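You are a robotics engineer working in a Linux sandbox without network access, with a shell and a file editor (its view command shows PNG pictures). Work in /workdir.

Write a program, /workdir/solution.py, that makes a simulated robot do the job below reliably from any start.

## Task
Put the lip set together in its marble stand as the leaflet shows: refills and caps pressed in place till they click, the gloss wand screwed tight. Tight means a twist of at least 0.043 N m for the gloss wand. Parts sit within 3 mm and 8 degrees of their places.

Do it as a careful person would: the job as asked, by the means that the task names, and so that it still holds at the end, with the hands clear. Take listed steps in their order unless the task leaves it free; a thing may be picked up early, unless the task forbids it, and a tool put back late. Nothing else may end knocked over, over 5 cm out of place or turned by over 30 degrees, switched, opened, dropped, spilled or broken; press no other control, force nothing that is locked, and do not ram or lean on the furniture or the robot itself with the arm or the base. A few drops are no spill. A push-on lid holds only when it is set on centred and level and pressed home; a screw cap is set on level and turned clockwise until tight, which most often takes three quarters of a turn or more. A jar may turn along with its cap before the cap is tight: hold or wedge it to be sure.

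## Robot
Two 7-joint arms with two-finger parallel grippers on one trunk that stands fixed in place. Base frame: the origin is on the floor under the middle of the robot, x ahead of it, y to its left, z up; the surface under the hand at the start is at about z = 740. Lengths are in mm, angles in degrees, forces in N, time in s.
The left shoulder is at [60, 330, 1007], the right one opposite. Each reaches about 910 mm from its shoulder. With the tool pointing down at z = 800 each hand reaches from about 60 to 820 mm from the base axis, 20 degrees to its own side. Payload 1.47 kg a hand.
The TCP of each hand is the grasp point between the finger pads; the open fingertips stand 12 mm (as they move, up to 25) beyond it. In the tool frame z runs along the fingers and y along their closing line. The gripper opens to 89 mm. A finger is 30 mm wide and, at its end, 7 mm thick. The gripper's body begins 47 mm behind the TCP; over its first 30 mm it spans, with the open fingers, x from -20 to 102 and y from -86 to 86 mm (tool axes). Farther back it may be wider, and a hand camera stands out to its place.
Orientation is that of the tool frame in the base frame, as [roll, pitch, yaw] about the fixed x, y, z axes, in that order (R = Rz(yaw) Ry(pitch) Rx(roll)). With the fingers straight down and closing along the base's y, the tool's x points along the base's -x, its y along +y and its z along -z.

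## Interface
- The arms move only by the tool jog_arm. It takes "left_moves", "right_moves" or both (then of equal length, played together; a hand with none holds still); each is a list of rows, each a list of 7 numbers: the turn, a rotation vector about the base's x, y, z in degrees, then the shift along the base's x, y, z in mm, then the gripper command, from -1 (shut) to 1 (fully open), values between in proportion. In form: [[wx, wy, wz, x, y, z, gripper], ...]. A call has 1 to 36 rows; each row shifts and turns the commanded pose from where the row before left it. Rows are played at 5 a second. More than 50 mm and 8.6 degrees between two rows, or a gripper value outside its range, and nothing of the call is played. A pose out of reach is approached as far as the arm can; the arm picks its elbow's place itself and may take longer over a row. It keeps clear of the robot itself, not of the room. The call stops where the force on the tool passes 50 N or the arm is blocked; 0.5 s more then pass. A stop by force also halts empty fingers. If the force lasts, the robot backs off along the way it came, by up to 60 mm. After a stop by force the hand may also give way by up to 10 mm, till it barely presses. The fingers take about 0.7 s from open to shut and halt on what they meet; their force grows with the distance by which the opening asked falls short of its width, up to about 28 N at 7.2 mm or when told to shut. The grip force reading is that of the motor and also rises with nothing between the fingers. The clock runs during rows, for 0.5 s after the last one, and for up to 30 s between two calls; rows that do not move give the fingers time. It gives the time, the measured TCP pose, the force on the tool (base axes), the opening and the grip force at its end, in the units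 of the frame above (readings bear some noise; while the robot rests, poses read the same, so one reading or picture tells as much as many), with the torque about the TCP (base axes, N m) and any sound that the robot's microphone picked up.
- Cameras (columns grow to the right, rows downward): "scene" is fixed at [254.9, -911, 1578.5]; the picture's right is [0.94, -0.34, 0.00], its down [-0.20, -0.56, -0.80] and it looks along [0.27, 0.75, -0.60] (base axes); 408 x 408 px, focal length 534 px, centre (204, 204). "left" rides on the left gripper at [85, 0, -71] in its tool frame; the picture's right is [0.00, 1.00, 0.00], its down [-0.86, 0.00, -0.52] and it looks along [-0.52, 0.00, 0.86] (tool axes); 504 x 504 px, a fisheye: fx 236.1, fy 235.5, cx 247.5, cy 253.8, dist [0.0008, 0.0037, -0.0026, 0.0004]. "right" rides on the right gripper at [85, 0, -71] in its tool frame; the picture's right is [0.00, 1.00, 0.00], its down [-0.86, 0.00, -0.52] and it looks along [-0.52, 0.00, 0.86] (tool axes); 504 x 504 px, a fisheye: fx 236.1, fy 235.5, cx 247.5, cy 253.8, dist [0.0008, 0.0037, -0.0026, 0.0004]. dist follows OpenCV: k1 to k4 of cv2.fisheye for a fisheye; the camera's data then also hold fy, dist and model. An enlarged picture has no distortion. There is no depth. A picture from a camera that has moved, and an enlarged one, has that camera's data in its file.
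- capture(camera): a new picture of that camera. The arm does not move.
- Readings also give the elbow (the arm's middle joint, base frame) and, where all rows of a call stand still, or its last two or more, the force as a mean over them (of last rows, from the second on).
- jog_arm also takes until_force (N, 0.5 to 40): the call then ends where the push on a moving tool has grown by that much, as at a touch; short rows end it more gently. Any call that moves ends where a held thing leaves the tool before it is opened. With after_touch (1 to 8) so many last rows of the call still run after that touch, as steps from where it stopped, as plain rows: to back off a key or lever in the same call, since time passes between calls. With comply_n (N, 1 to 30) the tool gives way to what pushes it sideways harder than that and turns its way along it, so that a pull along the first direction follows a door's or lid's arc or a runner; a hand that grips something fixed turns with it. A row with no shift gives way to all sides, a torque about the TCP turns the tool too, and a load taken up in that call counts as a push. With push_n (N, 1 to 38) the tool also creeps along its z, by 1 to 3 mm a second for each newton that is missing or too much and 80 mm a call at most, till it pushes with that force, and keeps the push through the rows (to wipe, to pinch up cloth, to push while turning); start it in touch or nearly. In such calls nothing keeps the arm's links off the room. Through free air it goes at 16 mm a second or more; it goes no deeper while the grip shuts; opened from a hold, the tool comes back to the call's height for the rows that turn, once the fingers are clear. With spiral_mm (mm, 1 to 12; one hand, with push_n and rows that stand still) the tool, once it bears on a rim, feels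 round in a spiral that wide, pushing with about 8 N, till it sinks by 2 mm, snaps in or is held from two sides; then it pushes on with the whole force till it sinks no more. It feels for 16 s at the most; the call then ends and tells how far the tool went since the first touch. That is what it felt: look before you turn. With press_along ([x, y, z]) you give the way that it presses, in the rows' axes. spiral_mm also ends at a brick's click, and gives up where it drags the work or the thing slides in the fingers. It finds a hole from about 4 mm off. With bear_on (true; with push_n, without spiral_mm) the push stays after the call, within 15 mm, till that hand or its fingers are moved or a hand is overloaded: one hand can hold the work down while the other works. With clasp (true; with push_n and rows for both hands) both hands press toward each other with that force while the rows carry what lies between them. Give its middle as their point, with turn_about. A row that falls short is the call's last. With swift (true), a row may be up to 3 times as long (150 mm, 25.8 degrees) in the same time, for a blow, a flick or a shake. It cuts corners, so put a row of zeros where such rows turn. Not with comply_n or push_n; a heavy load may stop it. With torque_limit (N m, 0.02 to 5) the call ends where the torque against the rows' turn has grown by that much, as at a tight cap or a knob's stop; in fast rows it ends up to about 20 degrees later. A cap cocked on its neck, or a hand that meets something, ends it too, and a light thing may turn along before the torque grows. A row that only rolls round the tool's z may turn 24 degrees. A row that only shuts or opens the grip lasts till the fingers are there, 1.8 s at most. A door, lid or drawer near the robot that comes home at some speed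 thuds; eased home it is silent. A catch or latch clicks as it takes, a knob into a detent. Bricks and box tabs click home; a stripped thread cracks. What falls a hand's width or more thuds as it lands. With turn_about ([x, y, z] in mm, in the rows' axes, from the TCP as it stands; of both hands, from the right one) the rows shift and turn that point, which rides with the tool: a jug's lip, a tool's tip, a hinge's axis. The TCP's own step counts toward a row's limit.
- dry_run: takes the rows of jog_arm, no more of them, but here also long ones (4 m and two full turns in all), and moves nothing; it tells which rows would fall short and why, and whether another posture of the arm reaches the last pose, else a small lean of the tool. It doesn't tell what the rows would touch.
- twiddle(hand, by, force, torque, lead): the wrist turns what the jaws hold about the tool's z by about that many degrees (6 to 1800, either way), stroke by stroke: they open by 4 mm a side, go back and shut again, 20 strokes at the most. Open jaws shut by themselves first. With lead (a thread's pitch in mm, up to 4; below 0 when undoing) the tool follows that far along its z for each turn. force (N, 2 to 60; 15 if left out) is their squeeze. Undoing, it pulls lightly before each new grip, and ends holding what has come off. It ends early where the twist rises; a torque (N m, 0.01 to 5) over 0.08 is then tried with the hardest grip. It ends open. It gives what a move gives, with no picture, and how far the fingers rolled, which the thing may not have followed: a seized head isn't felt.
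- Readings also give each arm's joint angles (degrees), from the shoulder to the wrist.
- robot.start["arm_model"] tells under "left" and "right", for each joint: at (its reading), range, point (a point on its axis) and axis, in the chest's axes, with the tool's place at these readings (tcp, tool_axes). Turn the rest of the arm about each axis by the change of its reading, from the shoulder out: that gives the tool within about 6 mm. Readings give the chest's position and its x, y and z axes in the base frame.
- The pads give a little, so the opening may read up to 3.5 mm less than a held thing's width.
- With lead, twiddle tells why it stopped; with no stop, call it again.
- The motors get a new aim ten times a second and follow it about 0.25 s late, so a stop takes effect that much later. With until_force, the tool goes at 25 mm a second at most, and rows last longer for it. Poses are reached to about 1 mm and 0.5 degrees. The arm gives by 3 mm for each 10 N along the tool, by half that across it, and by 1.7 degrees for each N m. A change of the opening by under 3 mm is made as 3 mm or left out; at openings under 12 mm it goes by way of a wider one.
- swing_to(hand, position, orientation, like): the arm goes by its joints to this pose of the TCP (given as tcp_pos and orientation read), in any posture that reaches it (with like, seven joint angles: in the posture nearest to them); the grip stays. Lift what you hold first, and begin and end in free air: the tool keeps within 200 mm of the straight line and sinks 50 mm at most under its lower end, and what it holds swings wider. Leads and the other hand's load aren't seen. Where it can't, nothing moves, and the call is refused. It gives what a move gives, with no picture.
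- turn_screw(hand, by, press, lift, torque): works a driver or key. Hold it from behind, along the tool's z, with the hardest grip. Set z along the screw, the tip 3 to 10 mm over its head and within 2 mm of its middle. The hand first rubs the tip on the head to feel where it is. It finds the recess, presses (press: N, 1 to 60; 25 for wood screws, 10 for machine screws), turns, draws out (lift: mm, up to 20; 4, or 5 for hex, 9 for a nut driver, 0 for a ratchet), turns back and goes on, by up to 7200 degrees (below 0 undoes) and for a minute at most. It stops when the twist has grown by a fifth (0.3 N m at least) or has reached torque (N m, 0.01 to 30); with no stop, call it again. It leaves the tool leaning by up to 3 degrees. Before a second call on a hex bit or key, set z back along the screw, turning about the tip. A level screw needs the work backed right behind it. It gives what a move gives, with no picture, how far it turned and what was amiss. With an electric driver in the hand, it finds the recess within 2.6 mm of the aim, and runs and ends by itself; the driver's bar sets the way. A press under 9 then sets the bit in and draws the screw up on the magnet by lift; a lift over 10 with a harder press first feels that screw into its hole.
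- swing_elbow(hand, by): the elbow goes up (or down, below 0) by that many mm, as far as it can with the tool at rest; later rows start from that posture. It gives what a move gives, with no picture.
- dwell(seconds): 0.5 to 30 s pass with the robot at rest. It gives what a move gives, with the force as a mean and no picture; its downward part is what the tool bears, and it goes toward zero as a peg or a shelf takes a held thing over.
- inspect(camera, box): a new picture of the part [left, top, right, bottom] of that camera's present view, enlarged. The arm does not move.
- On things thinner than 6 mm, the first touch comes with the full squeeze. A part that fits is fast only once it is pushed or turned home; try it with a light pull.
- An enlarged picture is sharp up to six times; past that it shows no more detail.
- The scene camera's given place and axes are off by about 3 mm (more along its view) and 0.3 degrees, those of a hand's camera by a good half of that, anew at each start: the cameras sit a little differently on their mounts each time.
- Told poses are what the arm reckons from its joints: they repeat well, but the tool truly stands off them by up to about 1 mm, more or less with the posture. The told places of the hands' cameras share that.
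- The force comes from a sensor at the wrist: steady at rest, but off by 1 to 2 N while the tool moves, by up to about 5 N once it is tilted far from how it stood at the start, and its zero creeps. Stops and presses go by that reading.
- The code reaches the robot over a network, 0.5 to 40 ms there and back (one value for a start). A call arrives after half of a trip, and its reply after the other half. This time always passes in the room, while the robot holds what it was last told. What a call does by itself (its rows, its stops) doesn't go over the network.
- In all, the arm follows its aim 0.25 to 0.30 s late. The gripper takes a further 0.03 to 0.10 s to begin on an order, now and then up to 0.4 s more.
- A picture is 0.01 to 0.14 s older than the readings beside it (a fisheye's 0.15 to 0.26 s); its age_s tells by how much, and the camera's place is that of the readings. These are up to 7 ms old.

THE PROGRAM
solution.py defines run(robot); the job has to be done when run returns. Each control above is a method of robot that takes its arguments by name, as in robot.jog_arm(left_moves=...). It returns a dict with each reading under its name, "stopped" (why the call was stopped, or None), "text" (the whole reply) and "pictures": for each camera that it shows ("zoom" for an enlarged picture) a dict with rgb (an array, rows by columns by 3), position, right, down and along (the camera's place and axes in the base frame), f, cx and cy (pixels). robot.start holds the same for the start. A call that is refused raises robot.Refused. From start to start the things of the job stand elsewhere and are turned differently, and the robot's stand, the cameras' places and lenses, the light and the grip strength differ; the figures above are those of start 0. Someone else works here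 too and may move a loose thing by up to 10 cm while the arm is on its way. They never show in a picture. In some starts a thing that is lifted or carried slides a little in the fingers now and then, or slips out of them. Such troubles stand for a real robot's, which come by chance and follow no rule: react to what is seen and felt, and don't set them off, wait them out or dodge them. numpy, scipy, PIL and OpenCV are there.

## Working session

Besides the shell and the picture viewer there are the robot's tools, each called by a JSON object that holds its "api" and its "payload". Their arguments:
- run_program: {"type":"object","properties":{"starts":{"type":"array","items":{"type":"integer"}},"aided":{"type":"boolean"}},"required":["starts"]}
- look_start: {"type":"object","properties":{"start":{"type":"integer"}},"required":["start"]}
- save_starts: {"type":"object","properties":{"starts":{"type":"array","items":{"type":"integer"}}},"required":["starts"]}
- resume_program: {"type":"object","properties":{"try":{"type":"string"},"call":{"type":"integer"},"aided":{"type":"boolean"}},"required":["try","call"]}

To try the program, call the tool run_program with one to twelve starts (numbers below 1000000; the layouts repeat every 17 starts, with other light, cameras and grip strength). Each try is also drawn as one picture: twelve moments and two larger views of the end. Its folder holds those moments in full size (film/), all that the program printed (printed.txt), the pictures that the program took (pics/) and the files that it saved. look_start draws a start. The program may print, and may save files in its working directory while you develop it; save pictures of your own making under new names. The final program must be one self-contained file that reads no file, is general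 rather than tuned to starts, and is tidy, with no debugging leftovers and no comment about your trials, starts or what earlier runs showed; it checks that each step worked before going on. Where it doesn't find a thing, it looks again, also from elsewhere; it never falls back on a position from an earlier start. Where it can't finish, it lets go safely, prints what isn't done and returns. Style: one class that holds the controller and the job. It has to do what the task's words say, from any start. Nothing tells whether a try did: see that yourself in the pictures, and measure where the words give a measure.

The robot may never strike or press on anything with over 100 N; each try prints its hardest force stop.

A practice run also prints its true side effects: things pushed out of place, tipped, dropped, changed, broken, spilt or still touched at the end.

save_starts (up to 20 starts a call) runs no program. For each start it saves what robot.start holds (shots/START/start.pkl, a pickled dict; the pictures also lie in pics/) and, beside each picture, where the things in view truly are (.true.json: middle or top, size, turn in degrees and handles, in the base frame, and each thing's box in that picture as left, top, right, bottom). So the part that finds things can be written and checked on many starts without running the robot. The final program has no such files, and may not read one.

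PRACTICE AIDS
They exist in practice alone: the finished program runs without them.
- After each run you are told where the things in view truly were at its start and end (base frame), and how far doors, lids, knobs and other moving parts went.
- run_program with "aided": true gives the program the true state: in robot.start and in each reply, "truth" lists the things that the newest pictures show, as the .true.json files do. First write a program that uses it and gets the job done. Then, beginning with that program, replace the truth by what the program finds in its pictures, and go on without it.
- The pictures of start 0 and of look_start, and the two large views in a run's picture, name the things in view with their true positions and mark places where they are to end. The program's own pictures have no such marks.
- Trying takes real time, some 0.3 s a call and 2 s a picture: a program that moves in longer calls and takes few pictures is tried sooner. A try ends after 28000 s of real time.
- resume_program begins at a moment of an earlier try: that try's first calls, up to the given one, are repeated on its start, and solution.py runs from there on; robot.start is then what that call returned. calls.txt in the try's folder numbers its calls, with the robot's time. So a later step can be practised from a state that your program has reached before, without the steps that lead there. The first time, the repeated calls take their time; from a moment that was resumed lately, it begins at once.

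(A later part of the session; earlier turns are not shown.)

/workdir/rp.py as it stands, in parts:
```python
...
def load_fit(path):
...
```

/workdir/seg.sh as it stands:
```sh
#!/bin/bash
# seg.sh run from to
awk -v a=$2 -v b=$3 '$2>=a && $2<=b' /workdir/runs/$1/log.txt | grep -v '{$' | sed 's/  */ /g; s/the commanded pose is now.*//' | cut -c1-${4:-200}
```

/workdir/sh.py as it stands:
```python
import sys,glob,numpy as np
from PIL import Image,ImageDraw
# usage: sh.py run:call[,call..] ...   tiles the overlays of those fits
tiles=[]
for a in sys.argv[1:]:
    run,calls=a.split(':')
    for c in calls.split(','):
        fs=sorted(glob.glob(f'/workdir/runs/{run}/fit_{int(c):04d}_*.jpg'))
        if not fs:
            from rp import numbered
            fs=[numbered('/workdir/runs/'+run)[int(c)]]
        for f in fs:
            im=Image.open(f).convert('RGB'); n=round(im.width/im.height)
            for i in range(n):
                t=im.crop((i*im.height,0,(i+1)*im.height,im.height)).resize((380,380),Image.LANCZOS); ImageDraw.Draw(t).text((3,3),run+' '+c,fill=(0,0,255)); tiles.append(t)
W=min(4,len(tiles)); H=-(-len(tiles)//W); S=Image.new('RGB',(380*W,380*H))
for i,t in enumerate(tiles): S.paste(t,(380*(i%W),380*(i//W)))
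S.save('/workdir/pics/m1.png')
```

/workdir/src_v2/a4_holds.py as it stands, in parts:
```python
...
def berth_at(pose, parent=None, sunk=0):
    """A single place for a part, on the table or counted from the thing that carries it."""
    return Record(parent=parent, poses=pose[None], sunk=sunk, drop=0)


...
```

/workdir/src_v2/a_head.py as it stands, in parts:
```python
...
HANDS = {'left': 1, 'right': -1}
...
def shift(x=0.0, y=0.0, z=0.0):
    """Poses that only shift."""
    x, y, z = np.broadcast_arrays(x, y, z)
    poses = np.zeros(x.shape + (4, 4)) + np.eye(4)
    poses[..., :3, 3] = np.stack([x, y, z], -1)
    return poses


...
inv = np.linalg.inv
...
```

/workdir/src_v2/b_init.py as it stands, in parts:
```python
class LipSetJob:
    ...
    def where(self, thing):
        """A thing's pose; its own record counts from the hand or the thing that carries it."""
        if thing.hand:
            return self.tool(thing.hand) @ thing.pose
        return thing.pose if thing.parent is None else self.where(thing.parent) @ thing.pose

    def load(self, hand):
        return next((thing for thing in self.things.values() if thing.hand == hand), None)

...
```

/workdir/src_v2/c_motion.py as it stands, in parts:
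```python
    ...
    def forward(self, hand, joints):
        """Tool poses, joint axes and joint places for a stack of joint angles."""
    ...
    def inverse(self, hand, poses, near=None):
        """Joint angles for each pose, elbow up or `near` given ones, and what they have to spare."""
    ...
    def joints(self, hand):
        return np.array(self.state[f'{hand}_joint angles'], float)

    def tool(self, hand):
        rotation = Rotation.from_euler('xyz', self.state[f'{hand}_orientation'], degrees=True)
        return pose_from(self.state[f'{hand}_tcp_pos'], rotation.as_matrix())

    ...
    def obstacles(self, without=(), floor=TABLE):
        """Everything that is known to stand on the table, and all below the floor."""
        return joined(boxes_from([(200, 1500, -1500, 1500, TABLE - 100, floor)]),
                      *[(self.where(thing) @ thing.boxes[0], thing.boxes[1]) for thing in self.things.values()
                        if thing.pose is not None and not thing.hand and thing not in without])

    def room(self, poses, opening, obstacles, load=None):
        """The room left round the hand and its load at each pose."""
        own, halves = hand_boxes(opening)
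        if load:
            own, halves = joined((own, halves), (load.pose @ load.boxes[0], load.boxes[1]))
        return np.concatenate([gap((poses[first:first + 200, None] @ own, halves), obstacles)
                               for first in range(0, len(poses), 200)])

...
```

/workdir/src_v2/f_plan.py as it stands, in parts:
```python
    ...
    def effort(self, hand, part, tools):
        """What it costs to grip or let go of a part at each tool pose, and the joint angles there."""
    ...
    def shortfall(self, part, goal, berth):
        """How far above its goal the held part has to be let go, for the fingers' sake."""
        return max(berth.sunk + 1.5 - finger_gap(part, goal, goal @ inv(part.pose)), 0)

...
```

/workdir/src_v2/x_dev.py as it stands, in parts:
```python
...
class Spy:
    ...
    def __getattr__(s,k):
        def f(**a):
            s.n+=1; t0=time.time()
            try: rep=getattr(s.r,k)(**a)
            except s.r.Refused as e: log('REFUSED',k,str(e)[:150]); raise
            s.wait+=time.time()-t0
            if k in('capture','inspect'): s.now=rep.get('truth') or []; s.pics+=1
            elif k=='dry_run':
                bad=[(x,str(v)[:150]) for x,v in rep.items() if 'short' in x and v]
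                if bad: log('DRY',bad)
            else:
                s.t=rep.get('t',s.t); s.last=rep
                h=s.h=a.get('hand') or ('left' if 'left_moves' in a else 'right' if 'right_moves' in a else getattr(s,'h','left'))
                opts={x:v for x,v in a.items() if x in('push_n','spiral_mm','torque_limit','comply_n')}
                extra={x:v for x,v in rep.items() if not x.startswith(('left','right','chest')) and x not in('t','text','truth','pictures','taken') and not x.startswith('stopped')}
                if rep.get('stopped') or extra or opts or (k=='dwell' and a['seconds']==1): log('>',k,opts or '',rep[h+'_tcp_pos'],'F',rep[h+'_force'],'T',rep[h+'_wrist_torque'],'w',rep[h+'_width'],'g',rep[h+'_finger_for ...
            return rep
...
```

{"api": "run_program", "payload": {"starts": [18,19,28,30,31,32,33,46], "aided": true}}

```text
start 18: the program ran to its end; ended at 622 s after 432 calls; force stops 0; side effects: ls cap ruby on the floor; picture: runs/025_start18/film.png
truly, at the start (base frame, mm): marble lipstick stand middle [436.0, -58.0, 753.0], turned 131.0 degrees; lipstick case middle [669.0, 357.0, 762.0], turned -45.0 degrees; lipstick case middle [583.0, 255.0, 762.0], turned 95.0 degrees; lip gloss tube middle [595.0, -5.0, 772.0], turned 93.0 degrees; lipstick refill middle [681.0, -241.0, 778.0], turned -117.0 degrees; square lipstick cap middle [652.0, 176.0, 752.0], turned 179.0 degrees; lipstick refill middle [701.0, -202.0, 778.0], turned -117.0 degrees; square lipstick cap middle [591.0, 364.0, 752.0], turned 91.0 degrees; gloss wand middle [656.0, -291.0, 799.0], turned -117.0 degrees; refill holder middle [678.0, -249.0, 771.0], turned -117.0 degrees
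truly, at the end (base frame, mm): marble lipstick stand middle [436.0, -58.0, 753.0], turned 131.0 degrees; lipstick case middle [471.0, -98.0, 770.0], turned -49.0 degrees; lipstick case middle [436.0, -58.0, 770.0], turned 41.0 degrees; lip gloss tube middle [403.0, -19.0, 780.0], turned 41.0 degrees; lipstick refill middle [471.0, -98.0, 790.0], turned -124.0 degrees; lipstick refill middle [436.0, -58.0, 790.0], turned -139.0 degrees; square lipstick cap middle [591.0, 364.0, 752.0], turned 91.0 degrees; gloss wand middle [656.0, -291.0, 799.0], turned -117.0 degrees
Not done: black cap, pink cap, wand

start 19: the program ran to its end; ended at 967 s after 618 calls; force stops 0; side effects: none; picture: runs/025_start19/film.png
truly, at the start (base frame, mm): marble lipstick stand middle [736.0, -222.0, 753.0], turned -83.0 degrees; lipstick case middle [502.0, -103.0, 762.0], turned -104.0 degrees; lipstick case middle [575.0, 63.0, 762.0], turned 14.0 degrees; lip gloss tube middle [562.0, 137.0, 772.0], turned 63.0 degrees; lipstick refill middle [518.0, -259.0, 778.0], turned -54.0 degrees; square lipstick cap middle [701.0, -36.0, 752.0], turned 177.0 degrees; lipstick refill middle [492.0, -224.0, 778.0], turned -54.0 degrees; square lipstick cap middle [568.0, -61.0, 752.0], turned -145.0 degrees; gloss wand middle [551.0, -304.0, 799.0], turned -54.0 degrees; refill holder middle [523.0, -266.0, 771.0], turned -54.0 degrees
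truly, at the end (base frame, mm): marble lipstick stand middle [736.0, -221.0, 753.0], turned -83.0 degrees; lipstick case middle [730.0, -169.0, 770.0], turned -173.0 degrees; lipstick case middle [736.0, -221.0, 770.0], turned 7.0 degrees; lip gloss tube middle [742.0, -273.0, 780.0], turned 4.0 degrees; square lipstick cap middle [730.0, -169.0, 806.0], turned -174.0 degrees; square lipstick cap middle [736.0, -221.0, 806.0], turned -173.0 degrees; gloss wand middle [742.0, -273.0, 802.0], turned 154.0 degrees; refill holder middle [523.0, -266.0, 771.0], turned -54.0 degrees

start 28: the program ran to its end; ended at 881 s after 596 calls; force stops 0; side effects: none; picture: runs/025_start28/film.png
truly, at the start (base frame, mm): marble lipstick stand middle [526.0, 103.0, 753.0], turned -177.0 degrees; lipstick case middle [518.0, -51.0, 762.0], turned -36.0 degrees; lipstick case middle [589.0, 14.0, 762.0], turned 80.0 degrees; lip gloss tube middle [742.0, -77.0, 772.0], turned -163.0 degrees; lipstick refill middle [636.0, -98.0, 778.0], turned -103.0 degrees; square lipstick cap middle [573.0, 216.0, 752.0], turned -157.0 degrees; lipstick refill middle [646.0, -55.0, 778.0], turned -103.0 degrees; square lipstick cap middle [750.0, 113.0, 752.0], turned 177.0 degrees; gloss wand middle [623.0, -152.0, 799.0], turned -103.0 degrees; refill holder middle [634.0, -106.0, 771.0], turned -103.0 degrees
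truly, at the end (base frame, mm): marble lipstick stand middle [526.0, 103.0, 753.0], turned -177.0 degrees; lipstick case middle [579.0, 106.0, 770.0], turned 3.0 degrees; lipstick case middle [527.0, 103.0, 770.0], turned 93.0 degrees; lip gloss tube middle [475.0, 101.0, 780.0], turned 4.0 degrees; lipstick refill middle [579.0, 106.0, 790.0], turned -102.0 degrees; square lipstick cap middle [579.0, 106.0, 806.0], turned 93.0 degrees; lipstick refill middle [527.0, 103.0, 790.0], turned -101.0 degrees; square lipstick cap middle [527.0, 103.0, 806.0], turned -177.0 degrees; gloss wand middle [475.0, 101.0, 802.0], turned 124.0 degrees

start 30: the program ran to its end; ended at 1019 s after 717 calls; force stops 0; side effects: none; picture: runs/025_start30/film.png
truly, at the start (base frame, mm): marble lipstick stand middle [502.0, 57.0, 753.0], turned 92.0 degrees; lipstick case middle [686.0, 159.0, 762.0], turned 146.0 degrees; lipstick case middle [641.0, 275.0, 762.0], turned 60.0 degrees; lip gloss tube middle [673.0, -31.0, 772.0], turned -154.0 degrees; lipstick refill middle [626.0, -143.0, 778.0], turned -62.0 degrees; square lipstick cap middle [758.0, 254.0, 752.0], turned 101.0 degrees; lipstick refill middle [605.0, -104.0, 778.0], turned -62.0 degrees; square lipstick cap middle [516.0, 292.0, 752.0], turned 73.0 degrees; gloss wand middle [652.0, -192.0, 799.0], turned -62.0 degrees; refill holder middle [630.0, -150.0, 771.0], turned -62.0 degrees
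truly, at the end (base frame, mm): marble lipstick stand middle [502.0, 57.0, 753.0], turned 92.0 degrees; lipstick case middle [504.0, 5.0, 770.0], turned 92.0 degrees; lipstick case middle [502.0, 57.0, 770.0], turned -88.0 degrees; lip gloss tube middle [500.0, 109.0, 780.0], turned -178.0 degrees; lipstick refill middle [504.0, 5.0, 790.0], turned -43.0 degrees; square lipstick cap middle [504.0, 5.0, 806.0], turned -178.0 degrees; lipstick refill middle [502.0, 57.0, 790.0], turned -58.0 degrees; square lipstick cap middle [502.0, 57.0, 806.0], turned 92.0 degrees; gloss wand middle [500.0, 109.0, 802.0], turned 167.0 degrees

start 31: the program ran to its end; ended at 751 s after 508 calls; force stops 0; side effects: none; picture: runs/025_start31/film.png
truly, at the start (base frame, mm): marble lipstick stand middle [580.0, 42.0, 753.0], turned 152.0 degrees; lipstick case middle [489.0, 276.0, 762.0], turned 179.0 degrees; lipstick case middle [713.0, 13.0, 762.0], turned 66.0 degrees; lip gloss tube middle [802.0, -8.0, 772.0], turned -176.0 degrees; lipstick refill middle [708.0, -296.0, 778.0], turned -114.0 degrees; square lipstick cap middle [591.0, 219.0, 752.0], turned -77.0 degrees; lipstick refill middle [727.0, -256.0, 778.0], turned -114.0 degrees; square lipstick cap middle [740.0, -71.0, 752.0], turned -9.0 degrees; gloss wand middle [685.0, -347.0, 799.0], turned -114.0 degrees
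truly, at the end (base frame, mm): marble lipstick stand middle [581.0, 42.0, 753.0], turned 152.0 degrees; lipstick case middle [627.0, 18.0, 770.0], turned 152.0 degrees; lipstick case middle [581.0, 42.0, 770.0], turned 62.0 degrees; lip gloss tube middle [535.0, 66.0, 780.0], turned -117.0 degrees; square lipstick cap middle [627.0, 18.0, 806.0], turned 152.0 degrees; square lipstick cap middle [581.0, 42.0, 806.0], turned 62.0 degrees; gloss wand middle [535.0, 66.0, 802.0], turned 79.0 degrees

start 32: the program ran to its end; ended at 801 s after 537 calls; force stops 0; side effects: none; picture: runs/025_start32/film.png
truly, at the start (base frame, mm): marble lipstick stand middle [405.0, 272.0, 753.0], turned -50.0 degrees; lipstick case middle [749.0, 197.0, 762.0], turned -48.0 degrees; lipstick case middle [681.0, 167.0, 762.0], turned -68.0 degrees; lip gloss tube middle [745.0, -94.0, 772.0], turned -73.0 degrees; lipstick refill middle [564.0, 9.0, 778.0], turned -62.0 degrees; square lipstick cap middle [557.0, 368.0, 752.0], turned 148.0 degrees; lipstick refill middle [544.0, 47.0, 778.0], turned -62.0 degrees; square lipstick cap middle [678.0, -27.0, 752.0], turned -58.0 degrees; gloss wand middle [591.0, -41.0, 799.0], turned -62.0 degrees
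truly, at the end (base frame, mm): marble lipstick stand middle [406.0, 272.0, 753.0], turned -50.0 degrees; lipstick case middle [373.0, 312.0, 770.0], turned 40.0 degrees; lipstick case middle [406.0, 272.0, 770.0], turned -50.0 degrees; lip gloss tube middle [439.0, 232.0, 780.0], turned -49.0 degrees; lipstick refill middle [373.0, 312.0, 790.0], turned -78.0 degrees; square lipstick cap middle [373.0, 312.0, 806.0], turned 40.0 degrees; lipstick refill middle [406.0, 272.0, 790.0], turned -50.0 degrees; square lipstick cap middle [406.0, 272.0, 806.0], turned -141.0 degrees; gloss wand middle [439.0, 232.0, 802.0], turned 87.0 degrees

start 33: the program ran to its end; ended at 813 s after 540 calls; force stops 0; side effects: none; picture: runs/025_start33/film.png
truly, at the start (base frame, mm): marble lipstick stand middle [594.0, 10.0, 753.0], turned -56.0 degrees; lipstick case middle [376.0, 14.0, 762.0], turned -131.0 degrees; lipstick case middle [546.0, 225.0, 762.0], turned 37.0 degrees; lip gloss tube middle [721.0, -96.0, 772.0], turned 108.0 degrees; lipstick refill middle [637.0, -227.0, 778.0], turned -58.0 degrees; square lipstick cap middle [548.0, 437.0, 752.0], turned -130.0 degrees; lipstick refill middle [614.0, -190.0, 778.0], turned -58.0 degrees; square lipstick cap middle [716.0, 37.0, 752.0], turned 78.0 degrees; gloss wand middle [666.0, -275.0, 799.0], turned -58.0 degrees
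truly, at the end (base frame, mm): marble lipstick stand middle [594.0, 10.0, 753.0], turned -56.0 degrees; lipstick case middle [565.0, 53.0, 770.0], turned -146.0 degrees; lipstick case middle [594.0, 10.0, 770.0], turned 34.0 degrees; lip gloss tube middle [623.0, -33.0, 780.0], turned 125.0 degrees; lipstick refill middle [565.0, 53.0, 790.0], turned -40.0 degrees; square lipstick cap middle [565.0, 53.0, 806.0], turned -145.0 degrees; lipstick refill middle [594.0, 10.0, 790.0], turned -25.0 degrees; square lipstick cap middle [594.0, 10.0, 806.0], turned -146.0 degrees; gloss wand middle [623.0, -33.0, 802.0], turned 159.0 degrees

start 46: the program ran to its end; ended at 879 s after 579 calls; force stops 0; side effects: none; picture: runs/025_start46/film.png
truly, at the start (base frame, mm): marble lipstick stand middle [645.0, -66.0, 753.0], turned 10.0 degrees; lipstick case middle [427.0, 258.0, 762.0], turned 111.0 degrees; lipstick case middle [723.0, 300.0, 762.0], turned -81.0 degrees; lip gloss tube middle [594.0, 47.0, 772.0], turned -30.0 degrees; lipstick refill middle [642.0, -249.0, 778.0], turned -60.0 degrees; square lipstick cap middle [520.0, 151.0, 752.0], turned -46.0 degrees; lipstick refill middle [620.0, -211.0, 778.0], turned -60.0 degrees; square lipstick cap middle [719.0, 95.0, 752.0], turned 175.0 degrees; gloss wand middle [670.0, -298.0, 799.0], turned -60.0 degrees; refill holder middle [646.0, -256.0, 771.0], turned -60.0 degrees
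truly, at the end (base frame, mm): marble lipstick stand middle [645.0, -66.0, 753.0], turned 10.0 degrees; lipstick case middle [595.0, -75.0, 770.0], turned 100.0 degrees; lipstick case middle [646.0, -67.0, 770.0], turned -80.0 degrees; lip gloss tube middle [697.0, -57.0, 780.0], turned -82.0 degrees; square lipstick cap middle [595.0, -75.0, 806.0], turned -80.0 degrees; square lipstick cap middle [646.0, -67.0, 806.0], turned 100.0 degrees; gloss wand middle [697.0, -57.0, 802.0], turned 158.0 degrees
```

```bash
cd /workdir && python brief.py 025 1100; awk '/install black cap  \{/,0' runs/025_start18/log.txt | sed 's/  */ /g' | cut -c1-250 | grep -v '{$' | head -32
```

```text
025_start18 | bcase: Pl18/0/0 ins[-0.1 0.4 0.3] | pcase: Pl17/0/0 ins[-0.1 -0.4 -0.3] | tube: Pl4/0/0 ins[-0. -0.4 0.5] | rrefi: Pr12/0/0 ins[-0.2 0. -1.5] snap/17 | prefi: Pr12/0/0 spiral@296 ins[ 0.3 -1. -1.8] snap/17 | bcap: Pl22/15/75 480  335     DRY [('left hand would fall short', 'row 28, 29 (row 28: the arm would meet t 482  337     REFUSED swing_to it found no way there; nothing moved refit black case!@344 recognise stand!@348 follow_up!@348 thud PUTDOWN@352 thud recognise black cap!@361 recognise black cap!@391 recognise black cap!@399 recognise black cap!@405 recognise black cap!@425 recognise black cap!@431 locate!@431 install!@431 | grip 28.1 END 622
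025_start19 | bcase: Pr24/0/0 ins[ 0. -0.1 0.2] | pcase: Pr17/0/0 ins[-0.2 0.1 -0. ] | tube: Pr8/0/0 ins[-0.1 -0.1 0.5] | rrefi: Pr18/0/0 ins[-0.6 0.5 -1.6] snap/17 | prefi: Pr16/0/0 ins[-0.6 0.7 -1.4] snap/17 | bcap: noplan DETOUR ins[ 1. -1.2 -1.5] | bcase: Pr23/30/60 ins[ 1.5 -0.2 -0.8] snap/10 | pcap: noplan DETOUR ins[ 0.1 -0.3 -0.3] | pcase: Pr8/15/15 ins[ 0.6 0.2 -1.1] snap/14 | wand: Pr8/15/15 spiral@544 ins[-0.8 0.8 -4.5] . . . . . . . s s s | bcap: | pcap: | grip 28.8 END 967
025_start28 | bcase: Pl17/0/0 ins[0.4 0. 0.2] | pcase: Pl17/0/0 ins[0.5 0.5 0.2] | tube: Pr9/15/15 SLIP@183 carry!@183 Pr46/30/60 ins[0.4 0.6 0.1] | rrefi: Pr11/0/0 ins[-0.1 0.1 -2. ] snap/17 | prefi: Pr11/0/0 ins[-0.8 -0.5 -1.4] snap/17 | bcap: Pl24/15/75 ins[ 1.5 -0.5 -0.5] snap/10 | pcap: noplan DETOUR SLIP@415 carry!@415 | pcase: noplan DETOUR ins[ 0.6 0.1 -0.4] | pcase: Pl24/30/60 ins[-1.3 -0.3 -0.3] snap/14 | wand: Pr3/0/0 ins[-0.1 -0.4 -4.9] tw540 | bcap: | pcap: | grip 28.6 END 881
025_start30 | bcase: Pl17/0/0 ins[0.2 0.2 0.5] | pcase: Pl17/0/0 Pr75/30/60 ins[ 4.8 -0.1 -3.3] | tube: Pr4/0/0 SLIP@211 carry!@211 Pr4/0/0 ins[-0.5 -0.2 0.1] | rrefi: Pr11/0/0 ins[ 0.3 0.9 -1.2] snap/17 | prefi: Pr11/0/0 ins[-0.6 -0.5 -1.8] snap/17 | bcap: noplan DETOUR ins[ 0.4 -0.3 -0.4] | bcase: Pl27/30/60 ins[-1.3 -0.4 -0.3] snap/10 | pcap: Pl24/30/60 refit pink cap!@480 take!@481 | pcase: Pl25/30/60 ins!@524[-36.5 -1.1 -20.2] ins!@534[-36.2 0.3 -20.5] ins!@544[-35.7 -0.4 -21.3] ins!@554[-36.1 0.6 -21. ] ins!@564[-35.3 -0.1 -21.3] ins[ 0.9 -0.3 -0. ] | pcase: Pl24/30/60 ins[-0.7 0.1 -0.7] snap/10 | wand: Pr3/0/0 ins[-0.2 0.3 -7.2] tw530 | bcap: | pcap: | grip 28.7 END 1019
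025_start31 | bcase: Pl18/0/0 ins[-0.3 -0.5 0.2] | pcase: Pl30/15/15 ins[0.1 0. 0. ] | tube: Pl17/45/45 ins[-0.2 0.3 0.4] | rrefi: Pr12/0/0 ins[-0.3 -0.3 -2.1] snap/17 | prefi: Pr12/0/0 spiral@305 ins[ 0. -2.2 -1.5] snap/17 | bcap: Pl23/30/60 ins[ 2.2 -0.1 -0.8] snap/14 | pcap: Pl23/30/60 spiral@412 ins[ 1.3 -0.3 -1.8] snap/14 | wand: Pr3/0/0 ins[-0.8 0.8 -4.1] tw528 | bcap: | pcap: | grip 25.3 END 751
025_start32 | bcase: Pl31/15/15 ins[ 0.3 -0.1 0.4] | pcase: Pl20/0/0 ins[-0. 0.1 0.1] | tube: Pr9/15/15 ins[ 0.4 -0.2 -0.1] | rrefi: Pl20/0/0 ins[ 0.7 0.5 -1.2] snap/17 | prefi: Pl13/0/0 ins[-0.2 0.2 -1.7] snap/17 | bcap: Pl31/30/60 ins[-1.3 0.1 -0.9] snap/14 | pcap: noplan DETOUR ins[ 0. -0.6 -0.3] | pcase: Pr24/30/60 ins[-1.4 0.1 0.2] snap/17 | wand: Pl4/0/0 ins[-0.5 -0.5 -5. ] tw539 | bcap: | pcap: | grip 28.3 END 801
025_start33 | bcase: Pl17/0/0 ins[-0. -0.2 0.2] | pcase: Pl17/0/0 ins[0.3 0.2 0.3] | tube: Pr8/15/15 ins[-0.2 0.1 0.8] | rrefi: Pr12/0/0 ins[-1.1 0.3 -2. ] snap/17 | prefi: Pr11/0/0 ins[-0.2 -0.4 -1.6] snap/17 | bcap: Pl21/15/75 SLIP@337 carry!@337 recognise black cap!@346 | bcase: Pl21/15/75 ins[ 1.8 0.7 -0.4] snap/10 | pcap: Pr26/30/60 ins[ 0.8 0.2 -0.6] snap/14 | wand: Pr3/0/0 ins[-0.3 0.9 -4.6] tw524 | bcap: | pcap: | grip 28.3 END 813
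025_start46 | bcase: Pl19/0/0 ins[0.1 0. 0. ] | pcase: Pl29/15/15 ins[ 0.1 0.2 -0. ] | tube: Pr9/15/15 ins[-0.8 0.9 -1.7] | rrefi: Pr11/0/0 spiral@245 ins[ 0.5 0.1 -1.7] snap/17 | prefi: Pr12/0/0 ins[ 0.1 -0.1 -1.5] snap/17 | bcap: Pr23/30/60 ins[ 1.3 0.5 -0.4] snap/10 | pcap: noplan DETOUR ins[ 0.7 -1. -0.1] | pcase: Pl23/15/75 ins[ 1.4 -0.3 -0.2] snap/14 | wand: Pr7/15/15 ins[-2.1 0.3 -3.9] . . . . . . . s s s | bcap: | pcap: | grip 22.4 END 879
 459 320 recognise black cap True [0.93/0.65/1.0] moved [-0.1 0.1 -0.2] -> [652.2 175.1 752. ] lean 90.0 in None err [ 0.2 -0.9 -0. ] tilt 90
 459 320 } locate black cap True
 459 320 plan black cap left cost 22 pick tilt 15 hold [-20. 0. 36.9] lean 75 cpu 0.2
 467 324 refit black cap left True [0.94/0.40/1.0] moved [0.4 0.6 0.2] -> [652.6 175.7 752.2] lean 89.9 in None err [ 0.6 -0.3 0.2] tilt 90
 472 327 refit black cap left True [1.00/1.00/1.0] moved [-0.3 -0.5 0.1] -> [652.3 175.2 752.3] lean 90.1 in None err [ 0.3 -0.8 0.3] tilt 90
 478 332 } take black cap True
 478 332 lookout black cap offset [-100. 20. 56.] tilt 75 cam up cpu 0.2
 480 335 DRY [('left hand would fall short', 'row 28, 29 (row 28: the arm would meet the other arm; short by 4.0 mm and 1.0 degrees; no clear posture reaches the last pose from here; it does with ')]
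 482 337 REFUSED swing_to it found no way there; nothing moved
 490 342 refit black cap left True [0.71/0.92/1.0 0.62/0.92/1.0 0.49/0.83/1.0 0.94/0.98/1.0] moved [1.6 1.5 0.8] -> [ 371.9 -76.4 1049. ] lean 3.7 in left err [-1.1 -1.4 1. ] tilt 4
 492 344 refit black case left False [0.00/0.00/0.0 0.00/0.00/0.0] moved [0. 0. 0.] -> [470.6 -97.7 771.1] lean 0.2 in stand err [-0.4 0.3 1.1] tilt 0
 493 346 guesses stand [array([172., 601., 753.])]
 494 348 recognise stand False [0.09/0.98/0.5] moved [0. 0. 0.] -> [172.1 601.3 753. ] lean 0.0 in None err [-263.9 659.3 0. ] tilt 0
 494 348 } follow_up stand left False
 494 348 } deliver black cap None
 494 348 } deliver black cap None
 498 351 > jog_arm [355.5, -90.8, 1053.9] F [0.5, 0.4, 0.5] T [-0.09, 0.21, -0.07] w 45.1 g 0.1 {'heard': 'thud'}
 500 352 let_go black cap None
 500 352 } put_down black cap None
 506 355 > jog_arm [329.5, 520.0, 1049.4] F [-0.5, -0.7, -0.5] T [0.11, -0.07, 0.01] w 45.1 g 0.0 {'heard': 'thud'}
 515 361 recognise black cap False [0.12/-0.45/-1.0 0.11/-0.08/0.0 0.11/-0.51/-1.0 0.08/-0.54/-1.0 0.08/-0.56/-1.0 0.17/-0.53/-1.0 0.07/-0.52/-1.0 0.07/-0.50/-1.0 0.00/0.00/0.0 0.00/0.00/0.0] moved [0. 0. 0.] -> [ 372.2 -76.2 1041. ] lean 3.7 in None
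 523 368 guesses black cap []
 545 385 guesses black cap [array([ 493., -107., 752.]), array([ 692., -221., 768.]), array([ 485., -114., 778.])]
 558 391 recognise black cap False [0.39/-0.00/0.0 0.34/-0.09/-1.0 0.17/0.03/0.0 0.39/-0.00/0.0] moved [0. 0. 0.] -> [ 493.1 -107.3 752.5] lean 90.0 in None err [ -97.9 -471.3 0.5] tilt 90
 569 399 recognise black cap False [0.13/0.06/-0.9 0.10/0.04/-0.9 0.05/0.07/-1.0 0.13/0.17/0.0] moved [0. 0. 0.] -> [ 692.3 -221.3 768.5] lean 90.0 in None err [ 101.3 -585.3 16.5] tilt 90
 582 405 recognise black cap False [0.29/-0.10/-0.8 0.38/-0.02/0.0 0.13/0.03/0.0 0.34/-0.00/-1.0] moved [0. 0. 0.] -> [ 484.5 -113.7 778.5] lean 90.0 in None err [-106.5 -477.7 26.5] tilt 90
 598 419 guesses black cap [array([ 489., -117., 752.]), array([426., -19., 752.])]
 609 425 recognise black cap False [0.22/-0.06/-0.7 0.32/0.01/-0.3 0.41/-0.01/0.0 0.41/0.04/0.0] moved [0. 0. 0.] -> [ 488.8 -116.8 752.5] lean 90.0 in None err [-102.2 -480.8 0.5] tilt 90
 619 431 recognise black cap False [0.32/-0.03/-0.4 0.20/-0.04/-0.3 0.50/-0.01/0.0 0.44/-0.00/0.0] moved [0. 0. 0.] -> [426.2 -19. 752.5] lean 90.0 in None err [-164.8 -383. 0.5] tilt 90
 619 431 } locate black cap False
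 619 431 } install black cap False
 622 432 END real 350 wait 240 cpu 61 pics 106
```

View /workdir/runs/025_start18/film.png

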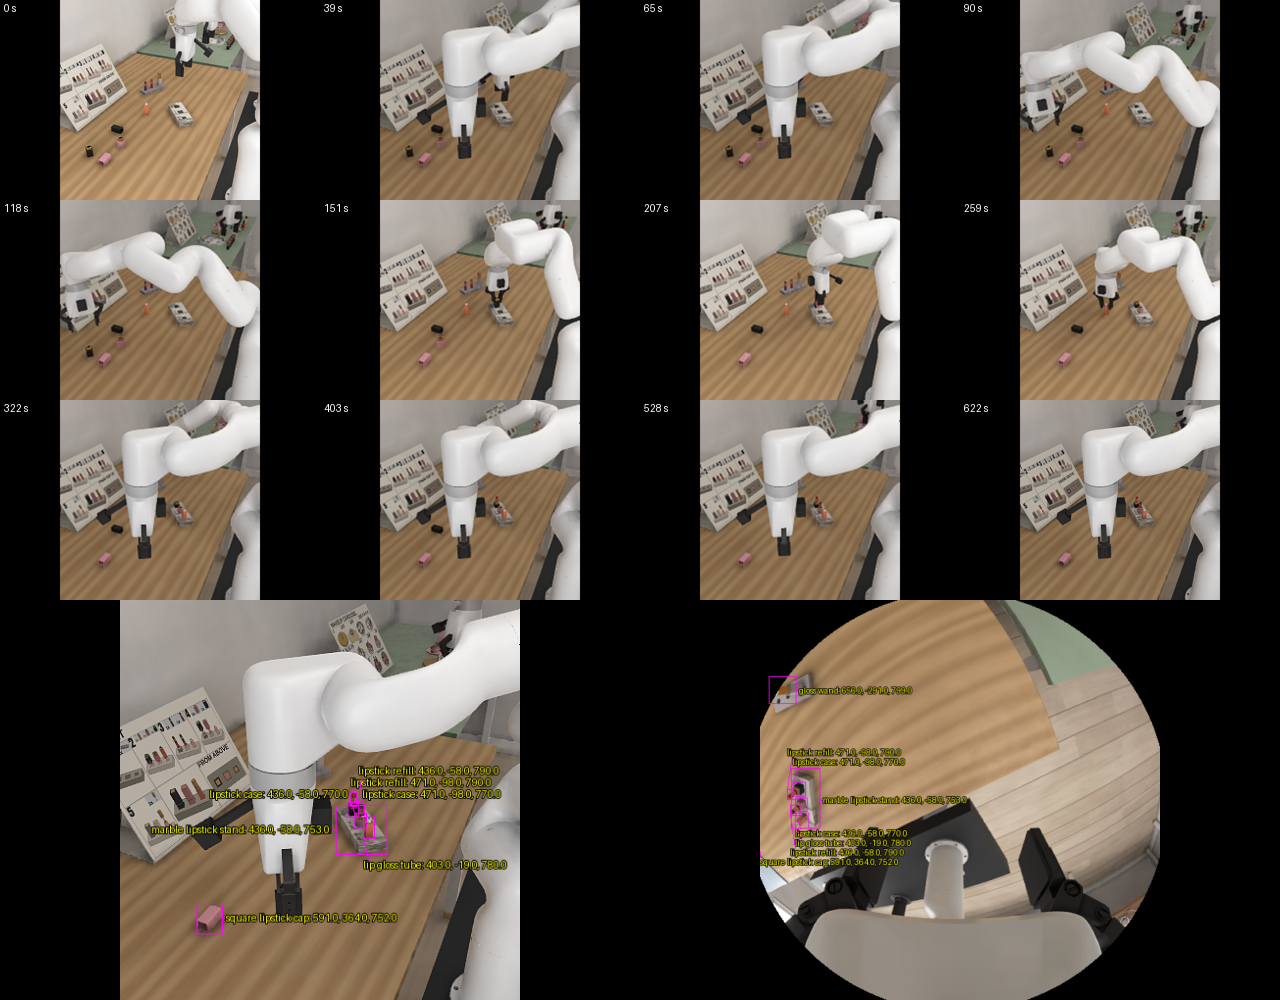

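```bash
cd /workdir && sed -n '333,353p' runs/025_start18/calls.txt | cut -c1-260; echo; ./seg.sh 025_start30 100 175 230 | grep -A22 "plan pink case" | head -30; echo; ./seg.sh 025_start30 470 526 250
```

```text
333 479.4 s jog_arm
334 480.2 s jog_arm
335 480.2 s dry_run
336 482.4 s jog_arm
337 484.4 s jog_arm
338 488.0 s swing_to
339 489.4 s jog_arm
340 490.4 s dwell
341 490.4 s inspect
342 491.6 s dwell
343 491.7 s inspect
344 492.9 s dwell
345 492.9 s capture
346 494.2 s dwell
347 494.2 s inspect
348 496.7 s jog_arm
349 497.5 s jog_arm
350 498.4 s jog_arm
351 500.2 s jog_arm
352 501.6 s jog_arm
353 504.7 s swing_to

 180 117 plan pink case left cost 17 pick tilt 0 hold [ 0. -0. 46.4] lean 0 cpu 0.3
 185 121 refit pink case left True [0.98/0.62/0.3] moved [0.2 0.6 0.4] -> [641.3 275.8 762.8] lean 0.1 in None err [0.3 0.8 0.8] tilt 0
 190 124 refit pink case left True [0.99/0.75/0.5] moved [ 0.2 -0. -0.3] -> [641.5 275.8 762.5] lean 0.1 in None err [0.5 0.8 0.5] tilt 0
 196 129 } take pink case True
 196 129 lookout pink case offset [ 0. -20. 58.2] tilt 0 cam down cpu 0.2
 202 133 still_held pink case False
 202 133 } deliver pink case None
 202 133 still_held pink case False
 213 142 recognise pink case True [0.79/0.83/-1.0 0.93/0.89/0.8] moved [-1.2 4.3 0.5] -> [500.3 40.7 779. ] lean 90.0 in None err [ 0.3 -0.3 1. ] tilt 90
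 213 142 } locate pink case True
 221 148 recognise stand True [0.99/0.88/0.5] moved [-0.1 -0.1 0.1] -> [501.8 56.9 753.6] lean 0.1 in None err [-0.2 -0.1 0.6] tilt 0
 221 148 } locate stand True
 221 148 plan pink case right cost 75 pick tilt 30 hold [19.6 0. 39.9] lean 60 cpu 0.2
 230 153 refit pink case right True [0.98/0.64/0.7] moved [-0.3 1. -0.1] -> [500.1 41.8 778.9] lean 89.9 in None err [0.1 0.8 0.9] tilt 90
 234 156 refit pink case right True [0.99/0.52/0.9] moved [ 0.1 0. -0.1] -> [500.2 41.8 778.8] lean 89.8 in None err [0.2 0.8 0.8] tilt 90
 240 161 } take pink case True
 240 161 lookout pink case offset [ 0. -80. 58.3] tilt 60 cam up cpu 0.2
 251 167 refit pink case right True [0.99/0.15/0.1 0.99/0.15/0.1] moved [ 0.3 -0.2 -0.1] -> [502.9 -23.5 828.3] lean 0.1 in right err [-0.1 -0.5 0.3] tilt 0
 252 169 refit stand right True [0.97/0.87/0.5] moved [-0.1 0.1 0.2] -> [501.7 56.9 753.8] lean 0.1 in None err [-0.3 -0.1 0.8] tilt 0
 262 175 > jog_arm {'comply_n': 2} [502.4, 36.9, 794.5] F [-1.0, 0.2, -0.1] T [0.07, -0.07, -0.05] w 24.8 g 28.4 
 262 175 } insert pink case True off goal (tool axes) [ 4.8 -0.1 -3.3] base [-0.1 -0.5 5.9]
 262 175 } deliver pink case 
 262 175 } fasten pink case True

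 660 471 recognise pink cap True [0.94/0.93/0.7] moved [0. 0. 0.2] -> [516.2 292.3 753.3] lean 90.0 in None err [0.2 0.3 1.3] tilt 90
 660 471 } locate pink cap True
 660 471 plan pink cap left cost 24 pick tilt 30 hold [19.6 -0. 36.9] lean 60 cpu 0.2
 666 477 refit pink cap left True [1.00/1.00/0.0] moved [0.5 0.1 0.4] -> [516.6 292.4 753.6] lean 90.1 in None err [0.6 0.4 1.6] tilt 90
 671 480 refit pink cap left False [0.06/-1.00/0.0 0.08/-1.00/0.0] moved [0. 0. 0.] -> [516.6 292.4 753.6] lean 90.1 in None err [ 2.6 -57.6 1.6] tilt 90
 672 481 } take pink cap False
 672 481 still_held pink cap False
 687 490 recognise pink cap True [0.11/-0.22/-1.0 0.11/-0.18/0.0 0.77/0.85/0.0 0.81/0.84/0.0] moved [-2.2 57.9 -0.7] -> [514.5 350.3 752.9] lean 90.0 in None err [0.5 0.3 0.9] tilt 90
 687 490 } locate pink cap True
 702 500 recognise stand True [0.95/0.97/0.5] moved [0.5 0.1 0.1] -> [502.4 57. 753.3] lean 0.1 in None err [ 0.4 -0. 0.3] tilt 0
 702 500 recognise pink case True [0.92/0.76/0.4] moved [0.3 0.6 0.3] -> [502.6 57.1 770.5] lean 0.1 in stand err [0.6 0.1 0.5] tilt 0
 702 500 } locate pink case True
 702 500 } install pink case True
 702 500 plan pink cap left cost 25 pick tilt 30 hold [-19.6 0. 36.9] lean 60 cpu 0.2
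 710 506 refit pink cap left True [1.00/1.00/0.0] moved [-0.3 -0. 0.8] -> [514.2 350.3 753.7] lean 90.0 in None err [0.2 0.3 1.7] tilt 90
 716 509 refit pink cap left True [1.00/1.00/0.0] moved [-0. -0.2 -0.4] -> [514.2 350.1 753.3] lean 90.0 in None err [0.2 0.1 1.3] tilt 90
 722 514 } take pink cap True
 722 514 lookout pink cap offset [ 0. 0. 62.] tilt 60 cam down cpu 0.2
 732 520 refit pink cap left True [0.98/1.00/0.0] moved [ 0.3 -0.2 -0. ] -> [503.1 56.4 867.8] lean 0.4 in left err [ 0.1 -0.6 -0.2] tilt 180
 733 522 refit pink case left True [0.93/0.73/0.5] moved [-0.8 -0.4 -0.4] -> [501.8 56.7 770. ] lean 0.2 in stand err [-0.2 -0.3 0. ] tilt 0
 736 524 > jog_arm [483.4, 55.3, 860.8] F [-0.9, 0.3, 0.7] T [-0.02, -0.06, -0.11] w 24.8 g 28.2 the force on the tool changed by as much as was asked; the c 
 736 524 } insert pink cap False off goal (tool axes) [-36.5 -1.1 -20.2] base [ 0.9 -1. 41.7]
 736 524 lookout pink cap offset [ 0. 0. 62.5] tilt 60 cam down cpu 0.2
```

```bash
cd /workdir && cat rp.py && cat > t_18.py <<'E'
from rp import *
j,th,V,d=load_fit(glob.glob('runs/025_start18/fit_0327_*.pkl')[0]); origin=berth_at(j.where(th))
j,th,V,d=load_fit(glob.glob('runs/025_start18/fit_0344_*.pkl')[0]); p=j.things['black cap']
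print(j.tool('left'),j.joints('left'),j.joints('right'),p.pose)
g=origin.poses; s=j.shortfall(p,g[0],origin); T=shift(z=s)@g@inv(p.pose); print(s,T,j.effort('left',p,T), j.room(T,33,j.obstacles([p])),j.inverse('left',T))
for h in HANDS: print(j.forward(h,j.joints(h)[None])[2][0])
E
python t_18.py; python sh.py 025_start30:490,520 025_start18:342
```

```text
# replay of logged fits
from off import *
import os,re
def picture_files(run): return sorted(glob.glob(run+'/pics/*.png'),key=lambda f:int(os.path.basename(f).split('_')[0]))
def numbered(run):
    calls=[int(l.split()[0]) for l in open(run+'/calls.txt') if l.split()[-1] in('capture','inspect')]
    return dict(zip(calls,[f for f in picture_files(run) if not os.path.basename(f).startswith('000_')]))
def load_fit(path):
    d=pickle.load(open(path,'rb')); run=os.path.dirname(path); j=job(); j.state=d['state']; j.tabletop=d['tabletop'].astype(np.float32)
    for n,(P,par,h,f,*r) in d['snap'].items(): t=j.things[n]; t.pose,t.parent,t.hand,t.fast=P,par and j.things[par],h,f; t.sure,t.examined=r or (True,True)
    V=[]
    for v in d['views']:
        v=Record(**v); v.rgb=np.array(Image.open(numbered(run)[v.number]).convert('RGB'))
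        keep=dict(vars(v)); c=j.cameras['left']; c.wood=v.wood; v=j.develop('left',dict(rgb=v.rgb,f=1,cx=0,cy=0)); vars(v).update(keep); V.append(v)
    th=j.things[d['name']]; j.prepare(V,th); return j,th,V,dTraceback (most recent call last):
  File "/workdir/t_18.py", line 3, in <module>
    j,th,V,d=load_fit(glob.glob('runs/025_start18/fit_0344_*.pkl')[0]); p=j.things['black cap']
             ~~~~~~~~^^^^^^^^^^^^^^^^^^^^^^^^^^^^^^^^^^^^^^^^^^^^^^^^^
  File "/workdir/rp.py", line 13, in load_fit
    v=Record(**v); v.rgb=np.array(Image.open(numbered(run)[v.number]).convert('RGB'))
                                             ~~~~~~~~~~~~~^^^^^^^^^^
KeyError: 344
```

View /workdir/pics/m1.png

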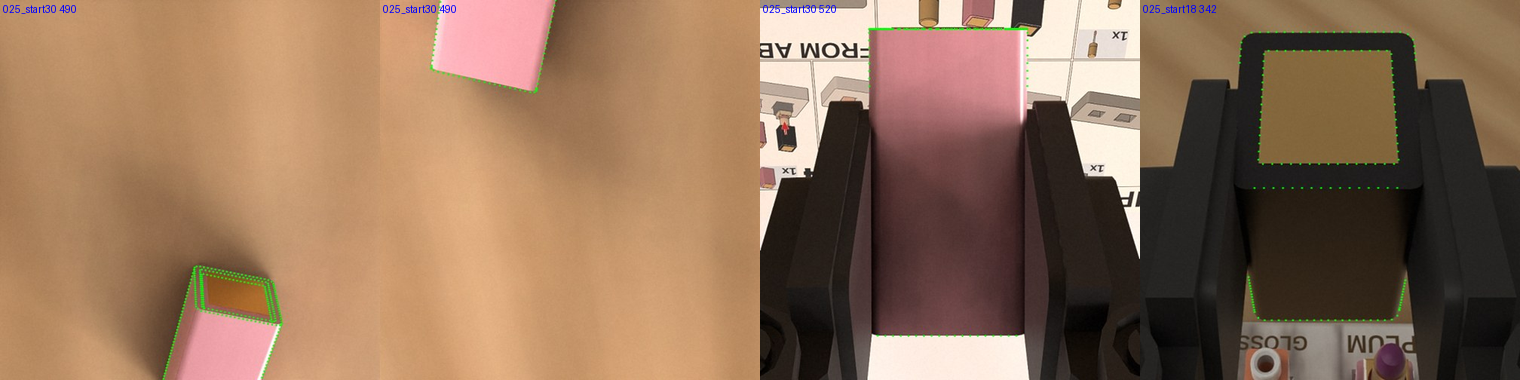

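```bash
cd /workdir && sed -i "s/except s.r.Refused as e: log('REFUSED'/except s.r.Refused as e: s.n-=1; log('REFUSED'/" src/x_dev.py && sed -i "s/    V=\[\]/    V=[]\n    if bare: return j/; s/def load_fit(path)/def load_fit(path,bare=False)/" rp.py && cat > t_18.py <<'E'
from rp import *
j=load_fit(glob.glob('runs/025_start18/fit_0327_*.pkl')[0],1); origin=berth_at(j.where(j.things['black cap']))
j=load_fit(glob.glob('runs/025_start18/fit_0344_*.pkl')[0],1); p=j.things['black cap']
print(j.tool('left'),j.joints('left'),j.joints('right'),p.pose)
g=origin.poses; s=j.shortfall(p,g[0],origin); T=shift(z=s)@g@inv(p.pose); print(s,T,j.effort('left',p,T), j.room(T,33,j.obstacles([p])),j.inverse('left',T))
for h in HANDS: print(j.forward(h,j.joints(h)[None])[2][0])
E
python t_18.py; python - <<'E'
import pickle
d=pickle.load(open('/workdir/shots/1/start.pkl','rb')); print(d['arm_model']['left']['range'])
E
```

```text
[[   0.19    0.66    0.73  355.2 ]
 [   0.17   -0.75    0.64  -91.  ]
 [   0.97    0.     -0.26 1061.8 ]
 [   0.      0.      0.      1.  ]] [ 80.   28.7   1.4  85.9 -61.7 111.7 124.9] [-35.9 -29.1   0.6 130.5   0.3  78.6  -5.5] [[  0.32  -0.     0.95 -29.51]
 [ -0.    -1.    -0.     0.1 ]
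 [  0.95  -0.    -0.32  32.44]
 [  0.     0.     0.     1.  ]]
0 [[[  0.95  -0.03  -0.32 666.9 ]
  [ -0.03  -1.     0.01 175.37]
  [ -0.32   0.    -0.95 773.53]
  [  0.     0.     0.     1.  ]]] (array([inf]), array([[12.91, 63.15, -0.01, 49.65,  3.67, 85.37, 10.37]])) [5.19] (array([[12.91, 63.15, -0.01, 49.65,  3.67, 85.37, 10.37]]), array([4.73]))
[[  59.87  330.02 1007.1 ]
 [  59.87  330.02 1007.1 ]
 [  84.39  191.45 1264.14]
 [  91.07  145.93 1238.87]
 [ 142.82 -193.79 1166.84]
 [ 142.82 -193.79 1166.84]
 [ 246.2  -186.18 1100.15]]
[[  60.13 -329.98 1007.1 ]
 [  60.13 -329.98 1007.1 ]
 [ -55.33 -246.51 1263.11]
 [ -17.88 -272.87 1288.69]
 [ 268.53 -475.99 1296.81]
 [ 268.53 -475.99 1296.81]
 [ 330.48 -520.06 1199.8 ]]
[[-175.0, 175.0], [-116.0, 118.0], [-175.0, 175.0], [-3.0, 181.0], [-175.0, 175.0], [-95.0, 178.0], [-175.0, 175.0]]
```

```bash
cd /workdir && for x in "18 286 296" "31 295 305" "46 235 245" "19 534 544" "31 402 412"; do set -- $x; ./seg.sh 025_start$1 $2 $3 215 | grep -v "lookout\|deliver" | sed "s/> jog_arm//; s/the force on the tool changed.*/STOP/; s/T \[[^]]*\]//"; echo; done
```

```text
 409 286 refit plum refill right True [1.00/0.63/0.5] moved [-0.1 0.1 0.2] -> [435.1 -60.2 870.9] lean 0.4 in right err [ 0.1 -0.2 0.9] tilt 0
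 410 288 refit pink case right True [0.99/0.33/-0.2] moved [1.1 1.2 0.5] -> [437.2 -58.3 770.6] lean 0.1 in stand err [ 0.2 -0.3 0.6] tilt 0
 418 294  {'comply_n': 2} [437.0, -58.6, 855.4] F [0.6, 0.1, 0.2]  w 14.0 g 27.9 STOP
 420 295  {'push_n': 8, 'comply_n': 2} [437.3, -57.8, 855.0] F [-1.2, -2.0, 8.7]  w 14.0 g 27.7 
 424 296  {'push_n': 8, 'spiral_mm': 3} [435.7, -58.7, 822.6] F [0.8, -0.4, 0.8]  w 14.0 g 28.1 it sank and bears again, or is held from two sides; the comm {'the right tool went since t
 424 296 } insert plum refill True off goal (tool axes) [ 0.3 -1. -1.8] base [0.1 1. 1.8]

 409 295 refit plum refill right True [0.97/0.45/0.5] moved [0. 0.1 0.2] -> [569.9 32.9 869.8] lean 0.2 in right err [-0.1 0.9 -0.2] tilt 0
 410 297 refit pink case right True [0.97/0.47/-0.1] moved [ 0.3 -0.1 -0.1] -> [580.2 41.5 769.7] lean 0.1 in stand err [ 0.2 -0.5 -0.3] tilt 0
 418 303  {'comply_n': 2} [581.2, 41.8, 854.2] F [-0.6, -0.8, 0.6]  w 14.0 g 25.2 STOP
 420 304  {'push_n': 8, 'comply_n': 2} [581.8, 42.9, 854.0] F [-2.5, -1.8, 7.9]  w 14.0 g 25.0 
 424 305  {'push_n': 8, 'spiral_mm': 3} [580.1, 42.0, 821.4] F [-0.3, -0.8, 0.1]  w 14.0 g 24.7 it sank and bears again, or is held from two sides; the comm {'the right tool went since 
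 424 305 } insert plum refill True off goal (tool axes) [ 0. -2.2 -1.5] base [1. 1.9 1.6]

 350 235 refit red refill right True [0.99/0.90/0.5] moved [-0.1 0.3 0.2] -> [593.5 -75.5 860.3] lean 0.2 in right err [ 0.5 -0.5 0.3] tilt 0
 351 237 refit black case right True [0.93/0.64/0.7] moved [-0. -0.2 0.1] -> [594.4 -75.9 770.2] lean 0.1 in stand err [0.4 0.1 0.2] tilt 0
 358 243  {'comply_n': 2} [595.7, -76.3, 855.5] F [-0.5, -0.3, 0.9]  w 13.9 g 22.0 STOP
 361 244  {'push_n': 8, 'comply_n': 2} [595.6, -76.1, 855.2] F [-1.0, -0.5, 6.5]  w 13.9 g 22.2 
 365 245  {'push_n': 8, 'spiral_mm': 3} [594.5, -75.9, 822.6] F [-0.3, -0.1, 0.8]  w 13.9 g 22.0 it sank and bears again, or is held from two sides; the comm {'the right tool went since t
 365 245 } insert red refill True off goal (tool axes) [ 0.5 0.1 -1.7] base [-0.1 0.5 1.7]

 792 534 refit wand right True [0.95/0.54/0.5] moved [-0.2 -0.1 -0.1] -> [ 727.3 -275.3 886.5] lean 0.2 in right err [1.3 0.7 1.5] tilt 0
 794 536 refit tube right True [0.94/0.50/0.5] moved [ 0.5 0.8 -0.2] -> [ 743.8 -271.9 782. ] lean 0.3 in stand err [0.8 1.1 2. ] tilt 0
 807 542  {'comply_n': 2} [740.2, -268.7, 855.2] F [-0.8, 0.7, 1.0]  w 18.8 g 27.7 STOP
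 809 543  {'push_n': 8, 'comply_n': 2} [741.9, -268.4, 855.0] F [-2.1, -0.2, 8.5]  w 18.8 g 28.0 
 826 544  {'push_n': 8, 'spiral_mm': 3} [739.2, -268.4, 850.9] F [-0.4, -2.4, 10.0]  w 18.8 g 27.7 {'the right tool went since the first touch': [-2.8, 0.1, -4.3]}
 826 544 } insert wand True off goal (tool axes) [-0.8 0.8 -4.5] base [0.1 0.9 4.5]

 567 402 refit pink cap left True [0.99/0.53/0.8] moved [ 0.6 1.3 -0.6] -> [522.2 101.6 867.4] lean 0.2 in left err [0.2 0.6 0.4] tilt 0
 568 404 refit pink case left True [0.94/0.68/-0.4] moved [0.6 0.8 0.2] -> [581.2 41.9 770.3] lean 0.0 in stand err [ 0.2 -0.1 0.3] tilt 0
 578 410  {'comply_n': 2} [591.0, 57.8, 829.0] F [0.5, 1.0, 2.4]  w 24.8 g 24.8 STOP
 580 411  {'push_n': 8, 'comply_n': 2} [591.4, 57.4, 828.8] F [-0.9, 2.1, 8.0]  w 24.8 g 25.0 
 589 412  {'push_n': 8, 'spiral_mm': 3} [591.1, 60.4, 820.4] F [-0.7, 0.7, 3.7]  w 24.8 g 24.8 it sank and bears again, or is held from two sides; the comm {'the left tool went since the 
 589 412 } insert pink cap True off goal (tool axes) [ 1.3 -0.3 -1.8] base [0.8 0.8 2. ]
```

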